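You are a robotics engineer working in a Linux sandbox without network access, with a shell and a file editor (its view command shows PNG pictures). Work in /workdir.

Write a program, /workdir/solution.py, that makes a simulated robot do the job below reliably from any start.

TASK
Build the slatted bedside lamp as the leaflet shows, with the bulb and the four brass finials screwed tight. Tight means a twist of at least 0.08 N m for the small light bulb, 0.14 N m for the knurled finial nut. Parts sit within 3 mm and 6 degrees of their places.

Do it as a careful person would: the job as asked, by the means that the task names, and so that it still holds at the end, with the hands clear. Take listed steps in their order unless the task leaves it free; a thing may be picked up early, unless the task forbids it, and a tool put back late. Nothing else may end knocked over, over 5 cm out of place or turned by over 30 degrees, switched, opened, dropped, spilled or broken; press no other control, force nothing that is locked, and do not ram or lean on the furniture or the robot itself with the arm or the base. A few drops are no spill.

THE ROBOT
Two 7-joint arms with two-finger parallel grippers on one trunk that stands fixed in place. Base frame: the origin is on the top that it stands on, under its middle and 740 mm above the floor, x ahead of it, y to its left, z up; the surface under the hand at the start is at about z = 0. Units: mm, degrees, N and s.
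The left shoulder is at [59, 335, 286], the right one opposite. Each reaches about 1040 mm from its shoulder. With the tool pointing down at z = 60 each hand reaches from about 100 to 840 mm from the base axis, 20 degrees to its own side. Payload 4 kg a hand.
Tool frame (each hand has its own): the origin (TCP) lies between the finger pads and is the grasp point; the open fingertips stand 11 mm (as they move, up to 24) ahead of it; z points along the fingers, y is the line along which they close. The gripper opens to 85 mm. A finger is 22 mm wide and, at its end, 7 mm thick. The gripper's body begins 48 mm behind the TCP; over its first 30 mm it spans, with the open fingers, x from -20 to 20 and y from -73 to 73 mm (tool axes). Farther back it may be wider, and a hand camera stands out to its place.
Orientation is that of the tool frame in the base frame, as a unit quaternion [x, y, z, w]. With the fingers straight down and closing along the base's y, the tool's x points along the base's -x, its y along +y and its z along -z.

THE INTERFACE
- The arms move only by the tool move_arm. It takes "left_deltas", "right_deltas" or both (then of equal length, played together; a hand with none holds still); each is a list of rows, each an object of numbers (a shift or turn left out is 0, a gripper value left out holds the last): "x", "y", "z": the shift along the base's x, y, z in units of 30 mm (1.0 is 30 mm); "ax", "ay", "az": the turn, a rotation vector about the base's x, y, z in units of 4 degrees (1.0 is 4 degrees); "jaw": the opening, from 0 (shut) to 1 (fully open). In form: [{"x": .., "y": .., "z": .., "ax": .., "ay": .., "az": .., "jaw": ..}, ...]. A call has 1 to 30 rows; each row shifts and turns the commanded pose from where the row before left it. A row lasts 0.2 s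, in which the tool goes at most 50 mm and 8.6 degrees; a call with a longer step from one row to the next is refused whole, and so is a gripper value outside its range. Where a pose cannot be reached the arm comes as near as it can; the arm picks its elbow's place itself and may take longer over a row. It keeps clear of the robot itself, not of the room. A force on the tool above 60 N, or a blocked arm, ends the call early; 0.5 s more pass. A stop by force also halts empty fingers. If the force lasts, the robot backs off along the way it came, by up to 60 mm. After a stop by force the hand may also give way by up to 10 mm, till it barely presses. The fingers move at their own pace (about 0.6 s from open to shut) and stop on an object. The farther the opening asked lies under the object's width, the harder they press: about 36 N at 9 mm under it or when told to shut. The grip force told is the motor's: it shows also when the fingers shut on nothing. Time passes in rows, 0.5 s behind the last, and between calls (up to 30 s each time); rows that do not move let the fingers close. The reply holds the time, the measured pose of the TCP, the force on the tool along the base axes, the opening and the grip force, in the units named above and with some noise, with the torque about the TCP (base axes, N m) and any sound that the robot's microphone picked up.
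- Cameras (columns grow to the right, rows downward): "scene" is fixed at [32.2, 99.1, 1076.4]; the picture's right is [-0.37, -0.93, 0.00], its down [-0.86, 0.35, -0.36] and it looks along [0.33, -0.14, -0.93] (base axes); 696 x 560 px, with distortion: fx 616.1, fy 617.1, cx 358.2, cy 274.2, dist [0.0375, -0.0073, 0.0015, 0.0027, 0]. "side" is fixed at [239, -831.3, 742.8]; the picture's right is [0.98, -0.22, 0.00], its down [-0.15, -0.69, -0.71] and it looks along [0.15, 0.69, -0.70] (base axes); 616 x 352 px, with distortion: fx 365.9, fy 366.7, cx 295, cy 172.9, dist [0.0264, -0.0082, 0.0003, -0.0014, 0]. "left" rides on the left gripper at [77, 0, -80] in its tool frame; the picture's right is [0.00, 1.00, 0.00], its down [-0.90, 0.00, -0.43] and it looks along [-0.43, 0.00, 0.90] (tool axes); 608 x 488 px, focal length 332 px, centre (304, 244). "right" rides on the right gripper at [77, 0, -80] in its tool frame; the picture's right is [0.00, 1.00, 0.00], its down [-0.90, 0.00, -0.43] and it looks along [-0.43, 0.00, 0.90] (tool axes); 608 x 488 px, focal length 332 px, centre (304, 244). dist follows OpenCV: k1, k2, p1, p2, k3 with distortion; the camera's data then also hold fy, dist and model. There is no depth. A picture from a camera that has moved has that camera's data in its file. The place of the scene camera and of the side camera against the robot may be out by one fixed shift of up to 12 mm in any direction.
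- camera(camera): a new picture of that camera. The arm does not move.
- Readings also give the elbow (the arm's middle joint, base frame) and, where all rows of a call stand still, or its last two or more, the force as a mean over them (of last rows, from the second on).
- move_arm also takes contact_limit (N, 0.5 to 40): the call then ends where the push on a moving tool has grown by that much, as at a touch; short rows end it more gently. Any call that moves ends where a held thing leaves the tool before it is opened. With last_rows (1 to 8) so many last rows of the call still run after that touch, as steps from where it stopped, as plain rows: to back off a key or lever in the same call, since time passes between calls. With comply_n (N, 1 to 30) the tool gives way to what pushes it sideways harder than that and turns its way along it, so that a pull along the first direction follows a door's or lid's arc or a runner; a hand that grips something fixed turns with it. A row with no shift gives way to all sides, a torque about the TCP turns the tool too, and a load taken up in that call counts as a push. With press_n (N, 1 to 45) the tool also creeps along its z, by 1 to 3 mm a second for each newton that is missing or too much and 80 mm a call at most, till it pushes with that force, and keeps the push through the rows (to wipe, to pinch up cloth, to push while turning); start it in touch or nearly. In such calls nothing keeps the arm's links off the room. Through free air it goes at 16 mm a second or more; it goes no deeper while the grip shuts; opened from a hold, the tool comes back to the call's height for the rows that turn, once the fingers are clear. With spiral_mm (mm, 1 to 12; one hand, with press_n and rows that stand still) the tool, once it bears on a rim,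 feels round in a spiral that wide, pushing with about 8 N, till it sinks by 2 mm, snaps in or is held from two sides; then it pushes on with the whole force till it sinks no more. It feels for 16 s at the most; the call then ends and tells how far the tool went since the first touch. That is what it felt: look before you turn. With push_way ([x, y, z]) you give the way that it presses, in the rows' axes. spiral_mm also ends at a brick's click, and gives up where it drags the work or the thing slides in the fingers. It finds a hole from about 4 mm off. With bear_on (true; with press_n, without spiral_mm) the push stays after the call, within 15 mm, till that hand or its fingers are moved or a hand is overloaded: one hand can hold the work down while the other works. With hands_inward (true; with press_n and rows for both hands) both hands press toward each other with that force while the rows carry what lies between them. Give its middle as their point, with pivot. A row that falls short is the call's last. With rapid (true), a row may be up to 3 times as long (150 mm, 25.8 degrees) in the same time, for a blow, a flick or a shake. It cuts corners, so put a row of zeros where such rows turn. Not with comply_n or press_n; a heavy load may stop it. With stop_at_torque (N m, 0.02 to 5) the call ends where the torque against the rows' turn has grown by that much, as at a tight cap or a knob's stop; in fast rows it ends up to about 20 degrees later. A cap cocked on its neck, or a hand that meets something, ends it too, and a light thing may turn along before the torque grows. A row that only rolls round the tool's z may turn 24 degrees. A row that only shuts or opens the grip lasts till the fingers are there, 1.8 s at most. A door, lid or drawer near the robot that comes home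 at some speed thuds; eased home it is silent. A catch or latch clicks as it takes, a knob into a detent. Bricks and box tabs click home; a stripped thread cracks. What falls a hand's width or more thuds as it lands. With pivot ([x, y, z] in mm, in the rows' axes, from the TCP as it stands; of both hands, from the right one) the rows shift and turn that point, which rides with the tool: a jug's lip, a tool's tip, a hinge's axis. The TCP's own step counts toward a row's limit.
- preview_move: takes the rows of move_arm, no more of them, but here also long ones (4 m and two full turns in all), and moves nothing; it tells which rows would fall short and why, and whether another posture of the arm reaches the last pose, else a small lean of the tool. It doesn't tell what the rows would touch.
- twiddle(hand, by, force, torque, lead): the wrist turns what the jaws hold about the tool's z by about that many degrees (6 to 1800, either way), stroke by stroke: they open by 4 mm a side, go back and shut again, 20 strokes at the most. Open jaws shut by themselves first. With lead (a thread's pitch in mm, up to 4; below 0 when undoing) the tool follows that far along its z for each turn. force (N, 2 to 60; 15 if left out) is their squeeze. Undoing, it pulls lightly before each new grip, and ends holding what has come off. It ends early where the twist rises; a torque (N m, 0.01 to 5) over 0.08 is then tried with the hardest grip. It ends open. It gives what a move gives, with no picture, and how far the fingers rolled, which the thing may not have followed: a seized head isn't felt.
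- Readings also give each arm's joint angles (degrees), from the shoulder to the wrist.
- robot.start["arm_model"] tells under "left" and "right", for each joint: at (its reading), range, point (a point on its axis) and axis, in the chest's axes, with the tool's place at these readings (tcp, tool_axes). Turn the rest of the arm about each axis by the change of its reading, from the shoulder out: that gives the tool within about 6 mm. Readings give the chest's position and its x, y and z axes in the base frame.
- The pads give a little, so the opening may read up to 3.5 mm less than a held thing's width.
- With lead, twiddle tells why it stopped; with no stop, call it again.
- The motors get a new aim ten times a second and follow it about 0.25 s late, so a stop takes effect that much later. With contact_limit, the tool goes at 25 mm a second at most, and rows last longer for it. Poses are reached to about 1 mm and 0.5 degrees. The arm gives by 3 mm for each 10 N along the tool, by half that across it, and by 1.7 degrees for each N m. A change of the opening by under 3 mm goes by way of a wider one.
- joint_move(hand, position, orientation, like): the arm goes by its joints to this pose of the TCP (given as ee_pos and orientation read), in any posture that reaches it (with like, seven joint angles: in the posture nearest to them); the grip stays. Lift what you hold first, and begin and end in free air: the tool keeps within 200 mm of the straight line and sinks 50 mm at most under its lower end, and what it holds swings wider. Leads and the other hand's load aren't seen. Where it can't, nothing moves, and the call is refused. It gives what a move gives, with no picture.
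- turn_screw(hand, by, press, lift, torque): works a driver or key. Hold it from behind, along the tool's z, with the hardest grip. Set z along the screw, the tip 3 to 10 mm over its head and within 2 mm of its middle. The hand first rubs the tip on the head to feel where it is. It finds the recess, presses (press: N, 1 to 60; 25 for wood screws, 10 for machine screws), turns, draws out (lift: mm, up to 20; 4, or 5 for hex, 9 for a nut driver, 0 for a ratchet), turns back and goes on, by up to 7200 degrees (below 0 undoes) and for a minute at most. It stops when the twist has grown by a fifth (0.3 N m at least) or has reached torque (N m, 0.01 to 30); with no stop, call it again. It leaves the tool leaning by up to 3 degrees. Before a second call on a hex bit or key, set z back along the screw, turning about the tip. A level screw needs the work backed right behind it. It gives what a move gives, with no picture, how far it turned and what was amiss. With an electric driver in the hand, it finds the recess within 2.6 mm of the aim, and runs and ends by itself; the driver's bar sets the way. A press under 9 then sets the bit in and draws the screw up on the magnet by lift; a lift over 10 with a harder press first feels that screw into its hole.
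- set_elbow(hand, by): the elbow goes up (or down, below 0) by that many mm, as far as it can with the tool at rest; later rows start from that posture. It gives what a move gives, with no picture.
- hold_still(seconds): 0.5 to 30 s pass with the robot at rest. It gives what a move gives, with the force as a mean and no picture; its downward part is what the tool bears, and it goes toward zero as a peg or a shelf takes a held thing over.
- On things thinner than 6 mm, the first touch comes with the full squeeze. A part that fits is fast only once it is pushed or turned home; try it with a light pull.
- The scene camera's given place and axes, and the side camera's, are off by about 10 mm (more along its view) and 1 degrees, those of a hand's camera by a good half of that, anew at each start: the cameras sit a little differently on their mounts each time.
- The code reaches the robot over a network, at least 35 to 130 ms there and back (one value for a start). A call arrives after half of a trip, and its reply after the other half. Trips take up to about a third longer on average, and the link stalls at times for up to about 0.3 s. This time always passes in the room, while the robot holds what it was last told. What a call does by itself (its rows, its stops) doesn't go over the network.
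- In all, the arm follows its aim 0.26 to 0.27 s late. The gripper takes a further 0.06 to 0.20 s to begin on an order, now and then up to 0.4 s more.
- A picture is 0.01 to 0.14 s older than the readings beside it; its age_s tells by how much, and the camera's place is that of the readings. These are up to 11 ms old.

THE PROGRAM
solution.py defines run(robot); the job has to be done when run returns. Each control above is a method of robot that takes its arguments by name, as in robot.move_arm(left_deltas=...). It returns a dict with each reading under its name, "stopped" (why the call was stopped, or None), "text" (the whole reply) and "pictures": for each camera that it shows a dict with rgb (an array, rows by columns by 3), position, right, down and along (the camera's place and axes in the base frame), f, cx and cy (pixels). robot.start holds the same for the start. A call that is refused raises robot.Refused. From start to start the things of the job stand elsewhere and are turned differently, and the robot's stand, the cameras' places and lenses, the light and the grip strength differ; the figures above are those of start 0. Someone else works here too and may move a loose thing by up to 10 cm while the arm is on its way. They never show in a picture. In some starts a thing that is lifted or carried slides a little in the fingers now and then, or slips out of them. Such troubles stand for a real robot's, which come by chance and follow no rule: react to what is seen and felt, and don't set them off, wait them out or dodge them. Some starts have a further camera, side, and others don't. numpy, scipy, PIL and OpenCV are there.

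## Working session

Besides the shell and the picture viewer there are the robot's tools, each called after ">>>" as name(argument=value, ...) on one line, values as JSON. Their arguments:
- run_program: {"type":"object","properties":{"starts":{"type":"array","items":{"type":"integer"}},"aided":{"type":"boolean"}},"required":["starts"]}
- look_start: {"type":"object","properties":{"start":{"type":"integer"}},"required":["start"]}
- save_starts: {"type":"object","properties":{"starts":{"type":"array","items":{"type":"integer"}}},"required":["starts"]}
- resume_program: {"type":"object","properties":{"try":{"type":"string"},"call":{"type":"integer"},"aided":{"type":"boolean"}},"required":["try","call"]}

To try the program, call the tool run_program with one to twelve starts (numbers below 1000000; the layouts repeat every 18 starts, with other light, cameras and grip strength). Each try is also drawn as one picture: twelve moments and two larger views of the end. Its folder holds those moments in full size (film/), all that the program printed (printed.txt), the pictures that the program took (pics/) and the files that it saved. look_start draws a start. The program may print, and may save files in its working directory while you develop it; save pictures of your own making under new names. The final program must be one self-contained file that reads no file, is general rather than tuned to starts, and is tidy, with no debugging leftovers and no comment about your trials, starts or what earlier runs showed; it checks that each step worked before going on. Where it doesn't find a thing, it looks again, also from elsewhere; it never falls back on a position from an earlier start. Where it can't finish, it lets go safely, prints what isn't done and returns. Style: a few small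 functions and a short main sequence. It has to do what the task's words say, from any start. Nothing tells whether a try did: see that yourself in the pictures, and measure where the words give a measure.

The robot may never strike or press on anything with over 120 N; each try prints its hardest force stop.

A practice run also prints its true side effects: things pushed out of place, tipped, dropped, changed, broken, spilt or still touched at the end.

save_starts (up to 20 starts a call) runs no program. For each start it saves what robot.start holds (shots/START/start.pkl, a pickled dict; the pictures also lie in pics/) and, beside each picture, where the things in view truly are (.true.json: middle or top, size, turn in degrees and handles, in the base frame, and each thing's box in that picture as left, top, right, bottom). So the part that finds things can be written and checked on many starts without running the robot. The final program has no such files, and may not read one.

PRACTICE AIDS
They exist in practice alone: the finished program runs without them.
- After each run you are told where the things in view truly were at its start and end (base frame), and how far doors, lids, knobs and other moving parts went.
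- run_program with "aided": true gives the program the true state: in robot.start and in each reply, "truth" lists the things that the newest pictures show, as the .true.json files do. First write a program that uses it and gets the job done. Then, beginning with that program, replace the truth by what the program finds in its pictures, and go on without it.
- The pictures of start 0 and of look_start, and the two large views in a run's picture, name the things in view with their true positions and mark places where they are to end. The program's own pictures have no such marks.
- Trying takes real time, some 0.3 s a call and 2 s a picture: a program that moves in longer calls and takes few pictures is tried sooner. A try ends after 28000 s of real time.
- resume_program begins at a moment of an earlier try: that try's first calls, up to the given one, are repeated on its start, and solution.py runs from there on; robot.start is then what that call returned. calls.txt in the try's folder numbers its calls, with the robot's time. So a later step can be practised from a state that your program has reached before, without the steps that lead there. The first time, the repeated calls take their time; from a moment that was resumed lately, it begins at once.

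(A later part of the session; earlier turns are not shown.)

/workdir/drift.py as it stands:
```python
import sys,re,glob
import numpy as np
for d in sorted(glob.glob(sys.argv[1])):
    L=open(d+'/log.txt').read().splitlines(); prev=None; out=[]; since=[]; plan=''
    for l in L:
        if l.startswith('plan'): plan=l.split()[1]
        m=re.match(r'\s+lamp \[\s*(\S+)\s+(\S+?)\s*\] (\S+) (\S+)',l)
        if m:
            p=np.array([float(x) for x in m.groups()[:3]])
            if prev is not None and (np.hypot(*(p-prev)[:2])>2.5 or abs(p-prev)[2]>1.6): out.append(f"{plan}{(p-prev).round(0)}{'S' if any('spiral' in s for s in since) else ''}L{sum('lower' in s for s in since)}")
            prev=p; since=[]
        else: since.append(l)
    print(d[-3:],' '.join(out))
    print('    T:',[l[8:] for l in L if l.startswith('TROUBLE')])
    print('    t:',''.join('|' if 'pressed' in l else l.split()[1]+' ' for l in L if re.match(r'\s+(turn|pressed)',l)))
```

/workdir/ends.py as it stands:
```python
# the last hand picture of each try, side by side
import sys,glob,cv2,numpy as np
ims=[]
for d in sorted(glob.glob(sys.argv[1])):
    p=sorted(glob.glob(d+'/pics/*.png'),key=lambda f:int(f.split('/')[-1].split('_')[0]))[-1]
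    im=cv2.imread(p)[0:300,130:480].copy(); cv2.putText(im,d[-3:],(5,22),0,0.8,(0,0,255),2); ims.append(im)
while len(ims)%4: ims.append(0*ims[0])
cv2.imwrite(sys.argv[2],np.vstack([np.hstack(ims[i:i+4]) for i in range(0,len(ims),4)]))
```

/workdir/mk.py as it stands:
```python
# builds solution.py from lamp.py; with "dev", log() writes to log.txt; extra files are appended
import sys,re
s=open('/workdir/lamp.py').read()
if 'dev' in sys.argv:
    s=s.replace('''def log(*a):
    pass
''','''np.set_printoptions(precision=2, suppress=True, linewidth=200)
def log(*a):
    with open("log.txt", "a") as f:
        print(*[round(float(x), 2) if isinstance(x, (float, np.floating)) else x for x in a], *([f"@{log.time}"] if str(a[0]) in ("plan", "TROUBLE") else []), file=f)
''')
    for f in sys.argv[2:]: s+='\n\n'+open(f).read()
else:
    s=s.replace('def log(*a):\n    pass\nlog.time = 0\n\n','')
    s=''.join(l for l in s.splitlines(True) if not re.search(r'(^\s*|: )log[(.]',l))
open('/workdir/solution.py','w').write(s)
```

>>> resume_program(try="runs/047_start425", call=749)

```text
start 425: the program ran to its end; ended at 2130 s after 427 calls; force stops 0; side effects: none; picture: runs/049_start425/film.png
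truly, at the start (base frame, mm): lamp base middle [380.0, -50.0, 75.0], turned -90.0 degrees; frosted sleeve middle [547.0, -380.0, 52.0], turned 100.0 degrees; walnut slat middle [400.0, 312.0, 11.0], turned -179.0 degrees; walnut slat middle [226.0, 327.0, 11.0], turned -144.0 degrees; maple slat middle [284.0, -417.0, 11.0], turned -72.0 degrees; maple slat middle [444.0, -427.0, 11.0], turned -111.0 degrees; walnut slat middle [302.0, 247.0, 11.0], turned 0.0 degrees; walnut slat middle [310.0, 178.0, 11.0], turned -7.0 degrees; maple slat middle [191.0, -265.0, 11.0], turned 173.0 degrees; maple slat middle [305.0, -196.0, 11.0], turned -11.0 degrees; walnut slat middle [297.0, 128.0, 11.0], turned -5.0 degrees; walnut slat middle [186.0, -22.0, 11.0], turned -62.0 degrees; small light bulb middle [514.0, -113.0, 39.0], turned -156.0 degrees; knurled finial nut middle [406.0, 97.0, 11.0], turned 116.0 degrees; knurled finial nut middle [492.0, 196.0, 11.0], turned 29.0 degrees; knurled finial nut middle [243.0, 80.0, 11.0], turned 42.0 degrees
truly, at the end (base frame, mm): lamp base middle [380.0, -50.0, 75.0], turned -91.0 degrees; frosted sleeve middle [379.0, -49.0, 82.0], turned 103.0 degrees; walnut slat middle [400.0, 312.0, 11.0], turned -179.0 degrees; walnut slat middle [226.0, 327.0, 11.0], turned -144.0 degrees; maple slat middle [379.0, -106.0, 63.0], turned 180.0 degrees; maple slat middle [380.0, -105.0, 107.0], turned -1.0 degrees; walnut slat middle [436.0, -51.0, 85.0], turned -91.0 degrees; walnut slat middle [324.0, -50.0, 85.0], turned -91.0 degrees; maple slat middle [381.0, 6.0, 63.0], turned 179.0 degrees; maple slat middle [381.0, 6.0, 107.0], turned 180.0 degrees; walnut slat middle [324.0, -50.0, 41.0], turned -91.0 degrees; walnut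 slat middle [436.0, -51.0, 41.0], turned -90.0 degrees; small light bulb middle [380.0, -50.0, 78.0], turned -133.0 degrees; knurled finial nut middle [406.0, 97.0, 11.0], turned 116.0 degrees; knurled finial nut middle [492.0, 196.0, 11.0], turned 29.0 degrees; knurled finial nut middle [243.0, 80.0, 11.0], turned 42.0 degrees
```

```bash
cd /workdir && cut -c1-200 runs/049_start425/log.txt
```

```text
mount [ 0.34  1.17  2.06 -0.31 -0.15 -0.1 ] 84 0.16
mount [ 4.44  2.03  1.34  0.13  0.38 -0.31] 30 0.07
survey [379.5 -49.9   0. ] 89.3 8 []
push stopped in row 16 (left hand): the force on the tool changed by as much as was asked; the commanded pose now lies on the row's line, as far along as the tool got [ 372.94 -166.86   29.86]
TROUBLE no suitable part is in sight and in reach @1460.4
survey [379.5 -49.9   0. ] 89.3 8 []
  inspect maple [ 364. -145.   11.] 6 False [ 364. -145.   11.] 0 0.94
plan drag [ 364. -145.   11.] [-53. -46.   0.] -0.5 left 85 0 [ 363. -156.   46.] @1592.4
  touch [ 0.88 -1.96  0.13]
  dragged [-52.42 -47.86 -21.87]
  inspect maple [ 311. -190.   11.] 4 True [ 287. -176.   13.] 43 0.0
TROUBLE no suitable part is in sight and in reach @1662.5
survey [379.5 -49.9   0. ] 89.3 7 ['maple']
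  check 6 [ 0.2   1.06 -2.18] 0.15
  search maple [ 348. -152.    8.]0.80 [787. 596.  49.]0.43 [ 313. -696.    1.]0.00 [418. 106.  31.]0.17
  inspect maple [ 348. -152.    8.] 6 True [ 348. -152.    8.] 0 0.91
plan drag [ 348. -152.    8.] [-42. -56.   0.] -3.3 left -260 0 [ 350. -163.   40.] @1914.0
  touch [ 0.06 -0.49 -0.14]
  dragged [-42.64 -56.79  -0.14]
  inspect maple [ 306. -207.    8.] 4 True [ 311. -205.    8.] 0 0.89
plan mapleL [ 311. -205.] right -195 True 15 [ 0.  0. 30.] 0 13.95 @1984.8
  seen False [ 0.   -0.63] -0.02 0.7
  seen False [ 0.35 -0.36] 0.06 0.7
  at [-0.46 -0.17 -0.05]
  held 22.1 [-0.23 -0.16] 0.04 0.61
  slide 22.1 [0.  0.  0.2] 0.0 0.75 [ 0.22 -0.4  -0.4 ]
  taken 15.8 [-0.04 -0.35 -0.  ]
  aside [510.  60.   0.] -90.0 37.24
  slide 15.8 [-0.    0.   -3.41] 0.0 0.38 [ 1.11 -0.63  0.16]
  lower -6 -2.5
plan maple [509.  60.] left -270 True 14 [-10.   0.  30.] 0 25.78 @2059.4
  seen True [-3.93 -0.6 ] -0.34 1.0
  seen True [-0.08  0.17] -0.04 1.0
  at [ 0.46  0.25 -1.27]
  held 15.9 [0.02 0.33] -0.25 1.0
  lamp [379.92 -50.22] 89.21 0.76
  slide 15.9 [ 0.6  -0.   -2.83] -2.45 0.81 [ 0.56 -0.28 -0.24]
  lined [-0.18 -0.24] [ 0.02 -0.29  0.34] 153.47
  lower 130 135.5
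  lower 130 130.4
  lower 92.0 95.3
  lamp [379.88 -49.76] 89.35 0.65
  check 1 [ 0.54 -0.18 -0.4 ] 0.93
DONE None
```

```bash
cd /workdir && cp lamp.py lamp_v8.py && python mk.py && awk 'length>120' solution.py; grep -c "log" solution.py; grep -n "log" solution.py; python -m pyflakes solution.py 2>&1 | head; wc -l solution.py; python mk.py dev && python -c "import solution"
```

```text
4
251:    r, g, b = np.moveaxis(np.log(rgb + 8), 2, 0)
266:    dark = 1 - grey / (5 + cv2.morphologyEx(grey, cv2.MORPH_CLOSE, disc))
286:            top, *sides = (np.log(sample(view.rgb, view.project(line + k * aside))[0].clip(0) + 10) for k in (0, 1, -1))
375:    mask = cv2.morphologyEx(np.uint8(mask), cv2.MORPH_OPEN, np.ones((3, 3)))
python3.13: No module named pyflakes
1318 solution.py
```

>>> run_program(starts=[428,429,430,431,432,433,434,435,436,437,438,439])

```text
start 428: the program ran to its end; ended at 1839 s after 724 calls; force stops 0; side effects: none; picture: runs/050_start428/film.png
truly, at the start (base frame, mm): lamp base middle [382.0, 40.0, 75.0], turned 172.0 degrees; frosted sleeve middle [147.0, -199.0, 52.0], turned 163.0 degrees; walnut slat middle [357.0, 438.0, 11.0], turned -175.0 degrees; walnut slat middle [402.0, 370.0, 11.0], turned 0.0 degrees; maple slat middle [316.0, -135.0, 11.0], turned -42.0 degrees; maple slat middle [368.0, -343.0, 11.0], turned -62.0 degrees; walnut slat middle [277.0, 275.0, 11.0], turned 1.0 degrees; walnut slat middle [283.0, 202.0, 11.0], turned 19.0 degrees; maple slat middle [196.0, 65.0, 11.0], turned 83.0 degrees; maple slat middle [410.0, -162.0, 11.0], turned -83.0 degrees; walnut slat middle [539.0, 321.0, 11.0], turned 82.0 degrees; walnut slat middle [553.0, -3.0, 11.0], turned -63.0 degrees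; small light bulb middle [524.0, -262.0, 39.0], turned 58.0 degrees; knurled finial nut middle [195.0, 460.0, 11.0], turned 0.0 degrees; knurled finial nut middle [396.0, 294.0, 11.0], turned 127.0 degrees; knurled finial nut middle [424.0, 180.0, 11.0], turned -167.0 degrees
truly, at the end (base frame, mm): lamp base middle [383.0, 39.0, 75.0], turned 171.0 degrees; frosted sleeve middle [384.0, 40.0, 82.0], turned -131.0 degrees; walnut slat middle [374.0, -16.0, 129.0], turned 171.0 degrees; walnut slat middle [391.0, 94.0, 129.0], turned -9.0 degrees; maple slat middle [328.0, 47.0, 63.0], turned 81.0 degrees; maple slat middle [327.0, 47.0, 107.0], turned 81.0 degrees; walnut slat middle [374.0, -16.0, 85.0], turned -9.0 degrees; walnut slat middle [374.0, -17.0, 41.0], turned -9.0 degrees; maple slat middle [438.0, 30.0, 63.0], turned 81.0 degrees; maple slat middle [437.0, 30.0, 107.0], turned -99.0 degrees; walnut slat middle [392.0, 94.0, 85.0], turned -9.0 degrees; walnut slat middle [391.0, 94.0, 41.0], turned -9.0 degrees; small light bulb middle [383.0, 39.0, 78.0], turned 128.0 degrees; knurled finial nut middle [336.0, 103.0, 151.0], turned -99.0 degrees; knurled finial nut middle [446.0, 85.0, 151.0], turned 105.0 degrees; knurled finial nut middle [319.0, -8.0, 151.0], turned 113.0 degrees

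start 429: the program ran to its end; ended at 2434 s after 1058 calls; force stops 0; side effects: none; picture: runs/050_start429/film.png
truly, at the start (base frame, mm): lamp base middle [352.0, -87.0, 75.0], turned 4.0 degrees; frosted sleeve middle [413.0, -378.0, 52.0], turned -59.0 degrees; walnut slat middle [395.0, 195.0, 11.0], turned 176.0 degrees; walnut slat middle [423.0, 360.0, 11.0], turned -169.0 degrees; maple slat middle [575.0, -345.0, 11.0], turned -159.0 degrees; maple slat middle [272.0, -290.0, 11.0], turned -162.0 degrees; walnut slat middle [269.0, 290.0, 11.0], turned -166.0 degrees; walnut slat middle [535.0, -78.0, 11.0], turned 175.0 degrees; maple slat middle [177.0, -27.0, 11.0], turned 81.0 degrees; maple slat middle [193.0, -411.0, 11.0], turned 2.0 degrees; walnut slat middle [348.0, 146.0, 11.0], turned 7.0 degrees; walnut slat middle [319.0, 66.0, 11.0], turned -17.0 degrees; small light bulb middle [570.0, -236.0, 39.0], turned 91.0 degrees; knurled finial nut middle [520.0, 238.0, 11.0], turned 72.0 degrees; knurled finial nut middle [190.0, 230.0, 11.0], turned 89.0 degrees; knurled finial nut middle [520.0, 65.0, 11.0], turned -148.0 degrees
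truly, at the end (base frame, mm): lamp base middle [349.0, -89.0, 75.0], turned 3.0 degrees; frosted sleeve middle [348.0, -89.0, 82.0], turned -45.0 degrees; walnut slat middle [352.0, -145.0, 85.0], turned -177.0 degrees; walnut slat middle [346.0, -33.0, 129.0], turned -177.0 degrees; maple slat middle [292.0, -93.0, 63.0], turned -87.0 degrees; maple slat middle [404.0, -86.0, 107.0], turned -87.0 degrees; walnut slat middle [352.0, -144.0, 129.0], turned -177.0 degrees; walnut slat middle [345.0, -33.0, 41.0], turned -177.0 degrees; maple slat middle [405.0, -86.0, 63.0], turned 93.0 degrees; maple slat middle [293.0, -92.0, 107.0], turned -87.0 degrees; walnut slat middle [346.0, -33.0, 85.0], turned 3.0 degrees; walnut slat middle [352.0, -145.0, 41.0], turned 3.0 degrees; small light bulb middle [349.0, -89.0, 78.0], turned 80.0 degrees; knurled finial nut middle [408.0, -142.0, 151.0], turned 11.0 degrees; knurled finial nut middle [296.0, -148.0, 151.0], turned -11.0 degrees; knurled finial nut middle [289.0, -36.0, 151.0], turned 151.0 degrees

start 430: the program ran to its end; ended at 2092 s after 845 calls; force stops 0; side effects: none; picture: runs/050_start430/film.png
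truly, at the start (base frame, mm): lamp base middle [379.0, -194.0, 75.0], turned 43.0 degrees; frosted sleeve middle [244.0, -558.0, 52.0], turned -151.0 degrees; walnut slat middle [253.0, 276.0, 11.0], turned 178.0 degrees; walnut slat middle [146.0, 133.0, 11.0], turned 147.0 degrees; maple slat middle [482.0, -537.0, 11.0], turned 2.0 degrees; maple slat middle [295.0, -422.0, 11.0], turned -16.0 degrees; walnut slat middle [424.0, 137.0, 11.0], turned 89.0 degrees; walnut slat middle [305.0, 103.0, 11.0], turned -24.0 degrees; maple slat middle [330.0, -345.0, 11.0], turned 3.0 degrees; maple slat middle [576.0, -263.0, 11.0], turned 106.0 degrees; walnut slat middle [364.0, 24.0, 11.0], turned 6.0 degrees; walnut slat middle [285.0, -45.0, 11.0], turned -178.0 degrees; small light bulb middle [537.0, -450.0, 39.0], turned 18.0 degrees; knurled finial nut middle [472.0, 126.0, 11.0], turned -10.0 degrees; knurled finial nut middle [341.0, 344.0, 11.0], turned 119.0 degrees; knurled finial nut middle [455.0, -36.0, 11.0], turned 162.0 degrees
truly, at the end (base frame, mm): lamp base middle [377.0, -194.0, 75.0], turned 41.0 degrees; frosted sleeve middle [377.0, -194.0, 82.0], turned -61.0 degrees; walnut slat middle [340.0, -152.0, 129.0], turned -139.0 degrees; walnut slat middle [413.0, -236.0, 129.0], turned 41.0 degrees; maple slat middle [419.0, -157.0, 107.0], turned -48.0 degrees; maple slat middle [335.0, -230.0, 107.0], turned -49.0 degrees; walnut slat middle [414.0, -236.0, 85.0], turned 42.0 degrees; walnut slat middle [340.0, -152.0, 85.0], turned -138.0 degrees; maple slat middle [419.0, -157.0, 63.0], turned -49.0 degrees; maple slat middle [336.0, -231.0, 63.0], turned 131.0 degrees; walnut slat middle [340.0, -152.0, 41.0], turned -138.0 degrees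; walnut slat middle [414.0, -236.0, 41.0], turned -139.0 degrees; small light bulb middle [377.0, -194.0, 78.0], turned 69.0 degrees; knurled finial nut middle [298.0, -189.0, 151.0], turned -51.0 degrees; knurled finial nut middle [456.0, -199.0, 151.0], turned -24.0 degrees; knurled finial nut middle [382.0, -115.0, 151.0], turned 129.0 degrees

start 431: the program ran to its end; ended at 1872 s after 766 calls; force stops 0; side effects: none; picture: runs/050_start431/film.png
truly, at the start (base frame, mm): lamp base middle [357.0, -283.0, 75.0], turned -1.0 degrees; frosted sleeve middle [553.0, -567.0, 52.0], turned -81.0 degrees; walnut slat middle [445.0, 205.0, 11.0], turned 124.0 degrees; walnut slat middle [243.0, 89.0, 11.0], turned -11.0 degrees; maple slat middle [145.0, -509.0, 11.0], turned -34.0 degrees; maple slat middle [262.0, -656.0, 11.0], turned 52.0 degrees; walnut slat middle [310.0, 225.0, 11.0], turned 96.0 degrees; walnut slat middle [357.0, -13.0, 11.0], turned -2.0 degrees; maple slat middle [256.0, -410.0, 11.0], turned -1.0 degrees; maple slat middle [318.0, -489.0, 11.0], turned 23.0 degrees; walnut slat middle [294.0, -147.0, 11.0], turned 12.0 degrees; walnut slat middle [181.0, -68.0, 11.0], turned -11.0 degrees; small light bulb middle [494.0, -367.0, 39.0], turned 16.0 degrees; knurled finial nut middle [487.0, -100.0, 11.0], turned -15.0 degrees; knurled finial nut middle [370.0, 27.0, 11.0], turned 58.0 degrees; knurled finial nut middle [499.0, 8.0, 11.0], turned 12.0 degrees
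truly, at the end (base frame, mm): lamp base middle [358.0, -284.0, 75.0], turned -3.0 degrees; frosted sleeve middle [358.0, -283.0, 82.0], turned -65.0 degrees; walnut slat middle [361.0, -229.0, 129.0], turned -3.0 degrees; walnut slat middle [361.0, -229.0, 85.0], turned -3.0 degrees; maple slat middle [413.0, -288.0, 107.0], turned 87.0 degrees; maple slat middle [302.0, -281.0, 107.0], turned -93.0 degrees; walnut slat middle [355.0, -341.0, 129.0], turned -4.0 degrees; walnut slat middle [354.0, -341.0, 41.0], turned -3.0 degrees; maple slat middle [302.0, -282.0, 63.0], turned 87.0 degrees; maple slat middle [414.0, -287.0, 63.0], turned 87.0 degrees; walnut slat middle [361.0, -229.0, 41.0], turned -3.0 degrees; walnut slat middle [354.0, -340.0, 85.0], turned -3.0 degrees; small light bulb middle [358.0, -284.0, 78.0], turned 21.0 degrees; knurled finial nut middle [410.0, -344.0, 151.0], turned -82.0 degrees; knurled finial nut middle [417.0, -232.0, 151.0], turned -22.0 degrees; knurled finial nut middle [305.0, -225.0, 151.0], turned -69.0 degrees

start 432: the program ran to its end; ended at 1975 s after 760 calls; force stops 0; side effects: none; picture: runs/050_start432/film.png
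truly, at the start (base frame, mm): lamp base middle [299.0, -106.0, 75.0], turned -91.0 degrees; frosted sleeve middle [419.0, -409.0, 52.0], turned -51.0 degrees; walnut slat middle [261.0, 276.0, 11.0], turned 2.0 degrees; walnut slat middle [370.0, 118.0, 11.0], turned -2.0 degrees; maple slat middle [206.0, -358.0, 11.0], turned 3.0 degrees; maple slat middle [324.0, -504.0, 11.0], turned -21.0 degrees; walnut slat middle [358.0, 232.0, 11.0], turned 2.0 degrees; walnut slat middle [496.0, 304.0, 11.0], turned -93.0 degrees; maple slat middle [180.0, -222.0, 11.0], turned 1.0 degrees; maple slat middle [406.0, -240.0, 11.0], turned -12.0 degrees; walnut slat middle [252.0, 372.0, 11.0], turned -149.0 degrees; walnut slat middle [227.0, 37.0, 11.0], turned -26.0 degrees; small light bulb middle [620.0, -190.0, 39.0], turned -113.0 degrees; knurled finial nut middle [436.0, -175.0, 11.0], turned 123.0 degrees; knurled finial nut middle [494.0, -160.0, 11.0], turned 107.0 degrees; knurled finial nut middle [447.0, 187.0, 11.0], turned -140.0 degrees
truly, at the end (base frame, mm): lamp base middle [299.0, -107.0, 75.0], turned -91.0 degrees; frosted sleeve middle [300.0, -107.0, 82.0], turned -36.0 degrees; walnut slat middle [355.0, -108.0, 85.0], turned 89.0 degrees; walnut slat middle [243.0, -106.0, 41.0], turned -91.0 degrees; maple slat middle [298.0, -163.0, 107.0], turned -1.0 degrees; maple slat middle [300.0, -52.0, 107.0], turned -1.0 degrees; walnut slat middle [243.0, -107.0, 85.0], turned -91.0 degrees; walnut slat middle [354.0, -108.0, 129.0], turned -91.0 degrees; maple slat middle [299.0, -51.0, 63.0], turned -1.0 degrees; maple slat middle [299.0, -163.0, 63.0], turned 179.0 degrees; walnut slat middle [243.0, -106.0, 129.0], turned 89.0 degrees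; walnut slat middle [355.0, -108.0, 41.0], turned -91.0 degrees; small light bulb middle [299.0, -107.0, 78.0], turned -121.0 degrees; knurled finial nut middle [242.0, -163.0, 151.0], turned 90.0 degrees; knurled finial nut middle [354.0, -164.0, 151.0], turned 60.0 degrees; knurled finial nut middle [356.0, -52.0, 151.0], turned 120.0 degrees

start 433: the program ran to its end; ended at 2020 s after 820 calls; force stops 0; side effects: none; picture: runs/050_start433/film.png
truly, at the start (base frame, mm): lamp base middle [350.0, 71.0, 75.0], turned -14.0 degrees; frosted sleeve middle [421.0, -327.0, 52.0], turned -82.0 degrees; walnut slat middle [434.0, 472.0, 11.0], turned -87.0 degrees; walnut slat middle [204.0, 384.0, 11.0], turned 176.0 degrees; maple slat middle [246.0, -182.0, 11.0], turned 174.0 degrees; maple slat middle [455.0, -221.0, 11.0], turned 12.0 degrees; walnut slat middle [245.0, 314.0, 11.0], turned 178.0 degrees; walnut slat middle [516.0, 483.0, 11.0], turned 99.0 degrees; maple slat middle [217.0, 33.0, 11.0], turned 85.0 degrees; maple slat middle [321.0, -117.0, 11.0], turned 172.0 degrees; walnut slat middle [259.0, 245.0, 11.0], turned 2.0 degrees; walnut slat middle [492.0, 78.0, 11.0], turned 90.0 degrees; small light bulb middle [305.0, -330.0, 39.0], turned 136.0 degrees; knurled finial nut middle [511.0, 224.0, 11.0], turned 31.0 degrees; knurled finial nut middle [438.0, 325.0, 11.0], turned -107.0 degrees; knurled finial nut middle [172.0, 24.0, 11.0], turned 8.0 degrees
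truly, at the end (base frame, mm): lamp base middle [351.0, 72.0, 75.0], turned -15.0 degrees; frosted sleeve middle [350.0, 72.0, 82.0], turned -5.0 degrees; walnut slat middle [365.0, 126.0, 129.0], turned 165.0 degrees; walnut slat middle [365.0, 126.0, 85.0], turned 165.0 degrees; maple slat middle [404.0, 57.0, 63.0], turned 75.0 degrees; maple slat middle [404.0, 57.0, 107.0], turned 75.0 degrees; walnut slat middle [335.0, 18.0, 85.0], turned 165.0 degrees; walnut slat middle [336.0, 18.0, 129.0], turned -15.0 degrees; maple slat middle [297.0, 87.0, 63.0], turned -105.0 degrees; maple slat middle [297.0, 87.0, 107.0], turned -105.0 degrees; walnut slat middle [336.0, 18.0, 41.0], turned -15.0 degrees; walnut slat middle [365.0, 126.0, 41.0], turned 165.0 degrees; small light bulb middle [351.0, 72.0, 78.0], turned -116.0 degrees; knurled finial nut middle [390.0, 3.0, 151.0], turned 57.0 degrees; knurled finial nut middle [419.0, 112.0, 151.0], turned -162.0 degrees; knurled finial nut middle [282.0, 33.0, 151.0], turned 23.0 degrees

start 434: the program ran to its end; ended at 2037 s after 798 calls; force stops 0; side effects: none; picture: runs/050_start434/film.png
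truly, at the start (base frame, mm): lamp base middle [330.0, -100.0, 75.0], turned -90.0 degrees; frosted sleeve middle [144.0, -214.0, 52.0], turned 109.0 degrees; walnut slat middle [220.0, 368.0, 11.0], turned -122.0 degrees; walnut slat middle [184.0, 173.0, 11.0], turned -171.0 degrees; maple slat middle [408.0, -451.0, 11.0], turned 89.0 degrees; maple slat middle [187.0, -368.0, 11.0], turned 75.0 degrees; walnut slat middle [355.0, 349.0, 11.0], turned -26.0 degrees; walnut slat middle [234.0, 243.0, 11.0], turned -173.0 degrees; maple slat middle [177.0, -40.0, 11.0], turned 69.0 degrees; maple slat middle [531.0, -192.0, 11.0], turned -104.0 degrees; walnut slat middle [431.0, 106.0, 11.0], turned 0.0 degrees; walnut slat middle [467.0, -138.0, 11.0], turned 87.0 degrees; small light bulb middle [289.0, -413.0, 39.0], turned 157.0 degrees; knurled finial nut middle [317.0, -226.0, 11.0], turned 102.0 degrees; knurled finial nut middle [357.0, -304.0, 11.0], turned -12.0 degrees; knurled finial nut middle [459.0, -3.0, 11.0], turned 43.0 degrees
truly, at the end (base frame, mm): lamp base middle [330.0, -101.0, 75.0], turned -91.0 degrees; frosted sleeve middle [330.0, -101.0, 82.0], turned 11.0 degrees; walnut slat middle [274.0, -100.0, 129.0], turned -91.0 degrees; walnut slat middle [273.0, -100.0, 85.0], turned -91.0 degrees; maple slat middle [330.0, -45.0, 107.0], turned 179.0 degrees; maple slat middle [329.0, -157.0, 107.0], turned 179.0 degrees; walnut slat middle [385.0, -102.0, 129.0], turned -91.0 degrees; walnut slat middle [385.0, -102.0, 85.0], turned -91.0 degrees; maple slat middle [330.0, -45.0, 63.0], turned -1.0 degrees; maple slat middle [329.0, -157.0, 63.0], turned 179.0 degrees; walnut slat middle [273.0, -100.0, 41.0], turned -91.0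 degrees; walnut slat middle [385.0, -102.0, 41.0], turned 89.0 degrees; small light bulb middle [330.0, -101.0, 78.0], turned 121.0 degrees; knurled finial nut middle [274.0, -44.0, 151.0], turned -110.0 degrees; knurled finial nut middle [385.0, -158.0, 151.0], turned -52.0 degrees; knurled finial nut middle [273.0, -156.0, 151.0], turned -22.0 degrees

start 435: the program ran to its end; ended at 1981 s after 799 calls; force stops 0; side effects: none; picture: runs/050_start435/film.png
truly, at the start (base frame, mm): lamp base middle [280.0, -148.0, 75.0], turned 10.0 degrees; frosted sleeve middle [398.0, -574.0, 52.0], turned 173.0 degrees; walnut slat middle [538.0, -47.0, 11.0], turned 98.0 degrees; walnut slat middle [231.0, 310.0, 11.0], turned 108.0 degrees; maple slat middle [607.0, -446.0, 11.0], turned 9.0 degrees; maple slat middle [188.0, -463.0, 11.0], turned -8.0 degrees; walnut slat middle [322.0, 249.0, 11.0], turned 110.0 degrees; walnut slat middle [207.0, 109.0, 11.0], turned -165.0 degrees; maple slat middle [292.0, -326.0, 11.0], turned -178.0 degrees; maple slat middle [243.0, -270.0, 11.0], turned 2.0 degrees; walnut slat middle [268.0, 37.0, 11.0], turned 12.0 degrees; walnut slat middle [309.0, -20.0, 11.0], turned 2.0 degrees; small light bulb middle [531.0, -195.0, 39.0], turned -2.0 degrees; knurled finial nut middle [523.0, 260.0, 11.0], turned -102.0 degrees; knurled finial nut middle [443.0, -108.0, 11.0], turned -127.0 degrees; knurled finial nut middle [376.0, 54.0, 11.0], turned -75.0 degrees
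truly, at the end (base frame, mm): lamp base middle [280.0, -149.0, 75.0], turned 11.0 degrees; frosted sleeve middle [279.0, -149.0, 82.0], turned -144.0 degrees; walnut slat middle [291.0, -204.0, 85.0], turned 11.0 degrees; walnut slat middle [270.0, -94.0, 129.0], turned 11.0 degrees; maple slat middle [334.0, -138.0, 107.0], turned 101.0 degrees; maple slat middle [225.0, -159.0, 107.0], turned -79.0 degrees; walnut slat middle [291.0, -204.0, 129.0], turned -169.0 degrees; walnut slat middle [270.0, -94.0, 85.0], turned -169.0 degrees; maple slat middle [225.0, -159.0, 63.0], turned 101.0 degrees; maple slat middle [335.0, -138.0, 63.0], turned -80.0 degrees; walnut slat middle [270.0, -94.0, 41.0], turned 11.0 degrees; walnut slat middle [290.0, -204.0, 41.0], turned 11.0 degrees; small light bulb middle [280.0, -149.0, 78.0], turned -9.0 degrees; knurled finial nut middle [346.0, -193.0, 151.0], turned 98.0 degrees; knurled finial nut middle [325.0, -83.0, 151.0], turned -176.0 degrees; knurled finial nut middle [215.0, -104.0, 151.0], turned -133.0 degrees

start 436: the program ran to its end; ended at 1843 s after 738 calls; force stops 0; side effects: none; picture: runs/050_start436/film.png
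truly, at the start (base frame, mm): lamp base middle [351.0, -92.0, 75.0], turned -96.0 degrees; frosted sleeve middle [649.0, -138.0, 52.0], turned 10.0 degrees; walnut slat middle [132.0, 119.0, 11.0], turned -163.0 degrees; walnut slat middle [372.0, 348.0, 11.0], turned 165.0 degrees; maple slat middle [337.0, -278.0, 11.0], turned 8.0 degrees; maple slat middle [261.0, -367.0, 11.0], turned -26.0 degrees; walnut slat middle [316.0, 228.0, 11.0], turned -5.0 degrees; walnut slat middle [352.0, 142.0, 11.0], turned -14.0 degrees; maple slat middle [650.0, -234.0, 11.0], turned -11.0 degrees; maple slat middle [244.0, -227.0, 11.0], turned 4.0 degrees; walnut slat middle [339.0, 51.0, 11.0], turned 161.0 degrees; walnut slat middle [511.0, -46.0, 11.0], turned 107.0 degrees; small light bulb middle [468.0, -375.0, 39.0], turned -79.0 degrees; knurled finial nut middle [456.0, 77.0, 11.0], turned -14.0 degrees; knurled finial nut middle [183.0, -123.0, 11.0], turned 171.0 degrees; knurled finial nut middle [485.0, 143.0, 11.0], turned -24.0 degrees
truly, at the end (base frame, mm): lamp base middle [351.0, -91.0, 75.0], turned -98.0 degrees; frosted sleeve middle [350.0, -91.0, 82.0], turned -84.0 degrees; walnut slat middle [407.0, -99.0, 85.0], turned -98.0 degrees; walnut slat middle [296.0, -83.0, 129.0], turned 83.0 degrees; maple slat middle [344.0, -147.0, 63.0], turned -8.0 degrees; maple slat middle [343.0, -146.0, 107.0], turned -8.0 degrees; walnut slat middle [406.0, -98.0, 129.0], turned -98.0 degrees; walnut slat middle [296.0, -83.0, 85.0], turned -98.0 degrees; maple slat middle [359.0, -36.0, 107.0], turned -8.0 degrees; maple slat middle [359.0, -36.0, 63.0], turned -8.0 degrees; walnut slat middle [407.0, -99.0, 41.0], turned 82.0 degrees; walnut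 slat middle [296.0, -83.0, 41.0], turned 82.0 degrees; small light bulb middle [351.0, -91.0, 78.0], turned 11.0 degrees; knurled finial nut middle [288.0, -139.0, 151.0], turned -99.0 degrees; knurled finial nut middle [304.0, -28.0, 151.0], turned 113.0 degrees; knurled finial nut middle [399.0, -154.0, 151.0], turned -128.0 degrees

start 437: the program ran to its end; ended at 1798 s after 702 calls; force stops 0; side effects: none; picture: runs/050_start437/film.png
truly, at the start (base frame, mm): lamp base middle [366.0, -18.0, 75.0], turned -82.0 degrees; frosted sleeve middle [237.0, -179.0, 52.0], turned 40.0 degrees; walnut slat middle [381.0, 401.0, 11.0], turned -99.0 degrees; walnut slat middle [261.0, 309.0, 11.0], turned -4.0 degrees; maple slat middle [368.0, -486.0, 11.0], turned -116.0 degrees; maple slat middle [477.0, -315.0, 11.0], turned -15.0 degrees; walnut slat middle [295.0, 236.0, 11.0], turned -21.0 degrees; walnut slat middle [423.0, 144.0, 11.0], turned 174.0 degrees; maple slat middle [515.0, -8.0, 11.0], turned -98.0 degrees; maple slat middle [567.0, -179.0, 11.0], turned -29.0 degrees; walnut slat middle [143.0, 27.0, 11.0], turned -171.0 degrees; walnut slat middle [490.0, 370.0, 11.0], turned -147.0 degrees; small light bulb middle [339.0, -337.0, 39.0], turned -96.0 degrees; knurled finial nut middle [455.0, 190.0, 11.0], turned 100.0 degrees; knurled finial nut middle [538.0, 125.0, 11.0], turned 83.0 degrees; knurled finial nut middle [191.0, -56.0, 11.0], turned 30.0 degrees
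truly, at the end (base frame, mm): lamp base middle [367.0, -18.0, 75.0], turned -86.0 degrees; frosted sleeve middle [367.0, -18.0, 82.0], turned 3.0 degrees; walnut slat middle [312.0, -22.0, 129.0], turned 94.0 degrees; walnut slat middle [423.0, -13.0, 85.0], turned -86.0 degrees; maple slat middle [363.0, 38.0, 107.0], turned 4.0 degrees; maple slat middle [372.0, -73.0, 107.0], turned 4.0 degrees; walnut slat middle [312.0, -22.0, 85.0], turned -86.0 degrees; walnut slat middle [423.0, -14.0, 41.0], turned 94.0 degrees; maple slat middle [362.0, 38.0, 63.0], turned -175.0 degrees; maple slat middle [371.0, -74.0, 63.0], turned 4.0 degrees; walnut slat middle [311.0, -22.0, 41.0], turned 94.0 degrees; walnut slat middle [423.0, -13.0, 129.0], turned 94.0 degrees; small light bulb middle [367.0, -18.0, 78.0], turned -95.0 degrees; knurled finial nut middle [427.0, -70.0, 151.0], turned 4.0 degrees; knurled finial nut middle [315.0, -78.0, 151.0], turned 29.0 degrees; knurled finial nut middle [307.0, 34.0, 151.0], turned 36.0 degrees

start 438: the program ran to its end; ended at 1855 s after 723 calls; force stops 0; side effects: none; picture: runs/050_start438/film.png
truly, at the start (base frame, mm): lamp base middle [368.0, -228.0, 75.0], turned -179.0 degrees; frosted sleeve middle [375.0, -637.0, 52.0], turned -154.0 degrees; walnut slat middle [214.0, 218.0, 11.0], turned -142.0 degrees; walnut slat middle [428.0, 155.0, 11.0], turned -137.0 degrees; maple slat middle [519.0, -592.0, 11.0], turned -75.0 degrees; maple slat middle [556.0, -355.0, 11.0], turned -157.0 degrees; walnut slat middle [399.0, 44.0, 11.0], turned 178.0 degrees; walnut slat middle [269.0, -14.0, 11.0], turned 2.0 degrees; maple slat middle [294.0, -470.0, 11.0], turned -172.0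 degrees; maple slat middle [168.0, -601.0, 11.0], turned -155.0 degrees; walnut slat middle [229.0, -67.0, 11.0], turned 8.0 degrees; walnut slat middle [187.0, -250.0, 11.0], turned 46.0 degrees; small light bulb middle [548.0, -452.0, 39.0], turned -47.0 degrees; knurled finial nut middle [494.0, -114.0, 11.0], turned -10.0 degrees; knurled finial nut middle [540.0, -258.0, 11.0], turned -161.0 degrees; knurled finial nut middle [531.0, 99.0, 11.0], turned -46.0 degrees
truly, at the end (base frame, mm): lamp base middle [366.0, -227.0, 75.0], turned -179.0 degrees; frosted sleeve middle [365.0, -227.0, 82.0], turned -104.0 degrees; walnut slat middle [365.0, -171.0, 129.0], turned -179.0 degrees; walnut slat middle [366.0, -283.0, 129.0], turned -179.0 degrees; maple slat middle [310.0, -228.0, 107.0], turned 91.0 degrees; maple slat middle [422.0, -226.0, 63.0], turned -89.0 degrees; walnut slat middle [367.0, -283.0, 85.0], turned -179.0 degrees; walnut slat middle [366.0, -172.0, 85.0], turned 1.0 degrees; maple slat middle [310.0, -228.0, 63.0], turned -89.0 degrees; maple slat middle [422.0, -226.0, 107.0], turned 91.0 degrees; walnut slat middle [366.0, -171.0, 41.0], turned 0.0 degrees; walnut slat middle [367.0, -283.0, 41.0], turned 1.0 degrees; small light bulb middle [366.0, -227.0, 78.0], turned -36.0 degrees; knurled finial nut middle [309.0, -172.0, 151.0], turned -61.0 degrees; knurled finial nut middle [311.0, -284.0, 151.0], turned 171.0 degrees; knurled finial nut middle [423.0, -283.0, 151.0], turned -132.0 degrees

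start 439: the program ran to its end; ended at 2469 s after 1051 calls; force stops 1, the hardest at 85 N; side effects: none; picture: runs/050_start439/film.png
truly, at the start (base frame, mm): lamp base middle [339.0, -97.0, 75.0], turned -94.0 degrees; frosted sleeve middle [509.0, -364.0, 52.0], turned 41.0 degrees; walnut slat middle [443.0, 290.0, 11.0], turned 139.0 degrees; walnut slat middle [205.0, 258.0, 11.0], turned -5.0 degrees; maple slat middle [276.0, -403.0, 11.0], turned 0.0 degrees; maple slat middle [282.0, -303.0, 11.0], turned -28.0 degrees; walnut slat middle [473.0, -23.0, 11.0], turned -75.0 degrees; walnut slat middle [350.0, 174.0, 11.0], turned -9.0 degrees; maple slat middle [291.0, -483.0, 11.0], turned 3.0 degrees; maple slat middle [178.0, -119.0, 11.0], turned -53.0 degrees; walnut slat middle [53.0, 86.0, 11.0], turned 2.0 degrees; walnut slat middle [194.0, 41.0, 11.0], turned -7.0 degrees; small light bulb middle [149.0, -269.0, 39.0], turned -33.0 degrees; knurled finial nut middle [289.0, 369.0, 11.0], turned -19.0 degrees; knurled finial nut middle [396.0, 66.0, 11.0], turned 100.0 degrees; knurled finial nut middle [290.0, 320.0, 11.0], turned 105.0 degrees
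truly, at the end (base frame, mm): lamp base middle [340.0, -98.0, 75.0], turned -94.0 degrees; frosted sleeve middle [340.0, -97.0, 82.0], turned 41.0 degrees; walnut slat middle [284.0, -94.0, 129.0], turned 86.0 degrees; walnut slat middle [396.0, -101.0, 129.0], turned 86.0 degrees; maple slat middle [337.0, -153.0, 107.0], turned -4.0 degrees; maple slat middle [336.0, -153.0, 63.0], turned 176.0 degrees; walnut slat middle [396.0, -102.0, 41.0], turned -94.0 degrees; walnut slat middle [285.0, -93.0, 85.0], turned -94.0 degrees; maple slat middle [345.0, -42.0, 107.0], turned -4.0 degrees; maple slat middle [344.0, -41.0, 63.0], turned -4.0 degrees; walnut slat middle [396.0, -101.0, 85.0], turned -94.0 degrees; walnut slat middle [285.0, -93.0, 41.0], turned -94.0 degrees; small light bulb middle [340.0, -98.0, 78.0], turned -172.0 degrees; knurled finial nut middle [393.0, -157.0, 151.0], turned 121.0 degrees; knurled finial nut middle [288.0, -38.0, 151.0], turned 24.0 degrees; knurled finial nut middle [281.0, -150.0, 151.0], turned -3.0 degrees
```

```bash
cd /workdir && python drift.py 'runs/050*' | cut -c1-330; echo; sed -n 1,45p runs/050_start439/log.txt | cut -c1-220; grep -n -i "force\|stop" runs/050_start439/calls.txt | head
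```

```text
428 
    T: []
    t: |0.13 0.14 |0.18 0.16 0.16 0.13 0.14 0.15 0.09 0.09 0.09 0.04 0.09 0.07 |0.17 0.15 0.24 0.18 |0.16 0.18 0.13 0.14 0.14 0.15 0.06 0.09 0.09 0.07 0.04 0.05 |0.21 0.21 
429 nut[-4. -4. -1.]SL1
    T: ['a part slipped out of the fingers @483.2', 'the fingers did not get round the maple @807.7', 'no suitable part is in sight and in reach @1054.4']
    t: |0.15 0.17 |0.21 0.15 0.16 0.16 0.13 0.19 0.22 |0.22 0.24 |0.18 0.11 0.13 0.16 0.22 0.25 |0.15 0.1 0.21 0.23 
430 walnut[-2. -2.  0.]L0
    T: ['a part slipped out of the fingers @766.5']
    t: |0.13 0.45 |0.2 0.21 |0.2 0.23 |0.22 0.27 |0.18 0.19 0.26 
431 bulb[ 1. -1. -3.]L1
    T: []
    t: |0.12 0.19 |0.23 0.26 |0.26 0.31 |0.22 0.33 |0.2 0.18 0.22 
432 walnut[   0.    0. -360.]L2 maple[  0.   0. 360.]L1
    T: []
    t: |0.15 0.13 |0.21 0.23 |0.16 0.19 0.19 0.15 0.17 0.16 0.13 0.11 0.08 0.01 -0.02 0.12 |0.23 0.21 |0.24 0.09 0.21 0.19 
433 
    T: []
    t: |0.14 0.17 |0.19 0.21 |0.25 0.2 |0.14 0.21 0.29 |0.26 0.39 
434 nut[ -1.  -1. 359.]L1
    T: []
    t: |0.14 0.14 |0.17 0.21 0.22 |0.21 0.14 0.24 0.05 0.08 0.25 0.13 0.3 |0.11 0.2 0.27 |0.35 0.29 
435 
    T: []
    t: |0.16 0.12 |0.17 0.2 0.18 0.15 0.13 0.12 0.03 0.0 0.04 0.14 0.24 0.25 |0.21 0.2 |0.13 0.14 0.21 0.17 0.23 |0.18 0.22 
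436 bulb[ 0. -0. -3.]L1
    T: []
    t: |0.17 0.15 |0.23 0.17 |0.19 0.24 |0.17 0.23 |0.16 0.19 0.26 
437 bulb[-0.  1. -5.]L1
    T: []
    t: |0.1 0.11 0.12 |0.2 0.26 |0.22 0.29 |0.1 0.11 0.06 0.13 0.14 0.2 0.22 |0.04 0.08 0.04 0.16 0.17 0.23 
438 
    T: []
    t: |0.15 0.16 |0.25 0.29 |0.22 0.17 0.26 |0.25 0.22 |0.12 0.27 0.25 
439 
    T: ['the arm fell short @108.7', 'the arm fell short @1146.9', 'stopped in row 4 (left hand): the force on the tool passed its limit at 85 N (the readings are from after the stop); the commanded pose is now the measured one @1253.5']
    t: |0.1 0.15 |0.2 0.23 |0.16 0.2 0.22 |0.2 0.26 |0.2 0.23 

mount [-0.6   2.65  3.62 -0.09 -0.17 -0.01] 120 0.12
mount [ 2.85  3.09 -1.61  1.01 -1.06  0.2 ] 82 0.13
grain 1.69 2.72
survey [338.81 -97.15   0.  ] 86.43 17 []
plan bulb [ 148. -269.] left -148 True 29 [ 0.  0. 53.] 0 9.84 @77.9
TROUBLE the arm fell short @108.7
survey [338.81 -97.15   0.  ] 86.43 17 []
plan bulb [ 148. -269.] left -178 False 86 [-1.  0. 53.] 15 25.78 @194.6
  seen True [ 0.83 -0.95] -0.11 0.72
  seen True [-0.15 -0.3 ] 0.18 0.77
  at [0.43 0.37 0.59]
  held 44.1 [0.32 0.27] 0.0 0.73
  aside [ 150. -240.    0.] -180.0 34.0
  slide 44.1 [ 0.   -0.    0.07] 0.0 0.69 [ 0.65 -0.46  0.31]
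  lower -6 0.4
plan bulb [ 151. -240.] left -135 True 12 [ 0.  0. 52.] 0 28.76 @241.2
  seen True [-0.58  0.32] -0.39 1.0
  seen True [0.06 0.21] -0.14 0.87
  at [ 0.26 -0.56  0.89]
  held 43.4 [0.17 0.23] 0.0 0.71
  lamp [339.72 -97.94] 86.38 0.91
  slide 43.4 [ 0.    0.   -1.04] 0.0 0.67 [ 0.3  -0.89  0.08]
  lined [ 0.82 -1.38] [0.27 0.1  0.04] 58.73
  lower 43 46.3
  in [0.17 0.65] 86
  pressed 46.23
  twiddle 880.0 41.5 63.9
    > the twist at the wrist rose to the torque asked for None [339.8  -97.69  93.98] 63.9
  twiddle 193.0 40.9 63.9
    turn 0.1
    turn 0.15
  lamp [339.78 -97.78] 86.21 0.9
  check 1 [-0.03 -0.01 -1.01] 1.0
plan sleeve [ 508. -364.] right -183 True 8 [  0.   0. 100.] 0 160.1 @398.3
  seen True [-0.72 -0.05] 0.09 1.0
  seen True [-0.18  0.09] 0.05 1.0
  at [ 0.25 -0.6  -0.5 ]
  held 56.4 [-0.07 -0.03] 0.0 0.93
  lamp [338.58 -97.11] 86.28 0.89
  slide 56.4 [0.   0.   0.22] 0.0 0.85 [-0.26 -0.22  0.06]
  lined [ 0.86 -0.6 ] [-0.34 -0.12  0.16] 39.52
  lower 26 37.1
  push 37.02
    > stopped in row 3 (right hand): it sank and bears again, or is held from two None [341.04 -96.02 131.26] 56.1
  spiral 30.92
```

```bash
cd /workdir && python ends.py 'runs/050*' v/ends50.png; grep -n "TROUBLE\|    >" runs/050_start439/log.txt | cut -c1-220
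```

```text
6:TROUBLE the arm fell short @108.7
28:    > the twist at the wrist rose to the torque asked for None [339.8  -97.69  93.98] 63.9
44:    > stopped in row 3 (right hand): it sank and bears again, or is held from two None [341.04 -96.02 131.26] 56.1
200:TROUBLE the arm fell short @1146.9
202:    > stopped in row 4 (left hand): the force on the tool passed its limit at 85  None [682.95 334.2  213.69] 84.6
203:TROUBLE stopped in row 4 (left hand): the force on the tool passed its limit at 85 N (the readings are from after the stop); the commanded pose is now the measured one @1253.5
218:    > the twist at the wrist rose to the torque asked for None [287.89 -37.73 168.6 ] 33.2
245:    > the twist at the wrist rose to the torque asked for None [ 278.72 -149.4   166.55] 31.9
273:    > the twist at the wrist rose to the torque asked for None [ 392.59 -158.4   167.07] 32.0
301:    > the twist at the wrist rose to the torque asked for None [400.37 -45.67 168.12] 32.1
```

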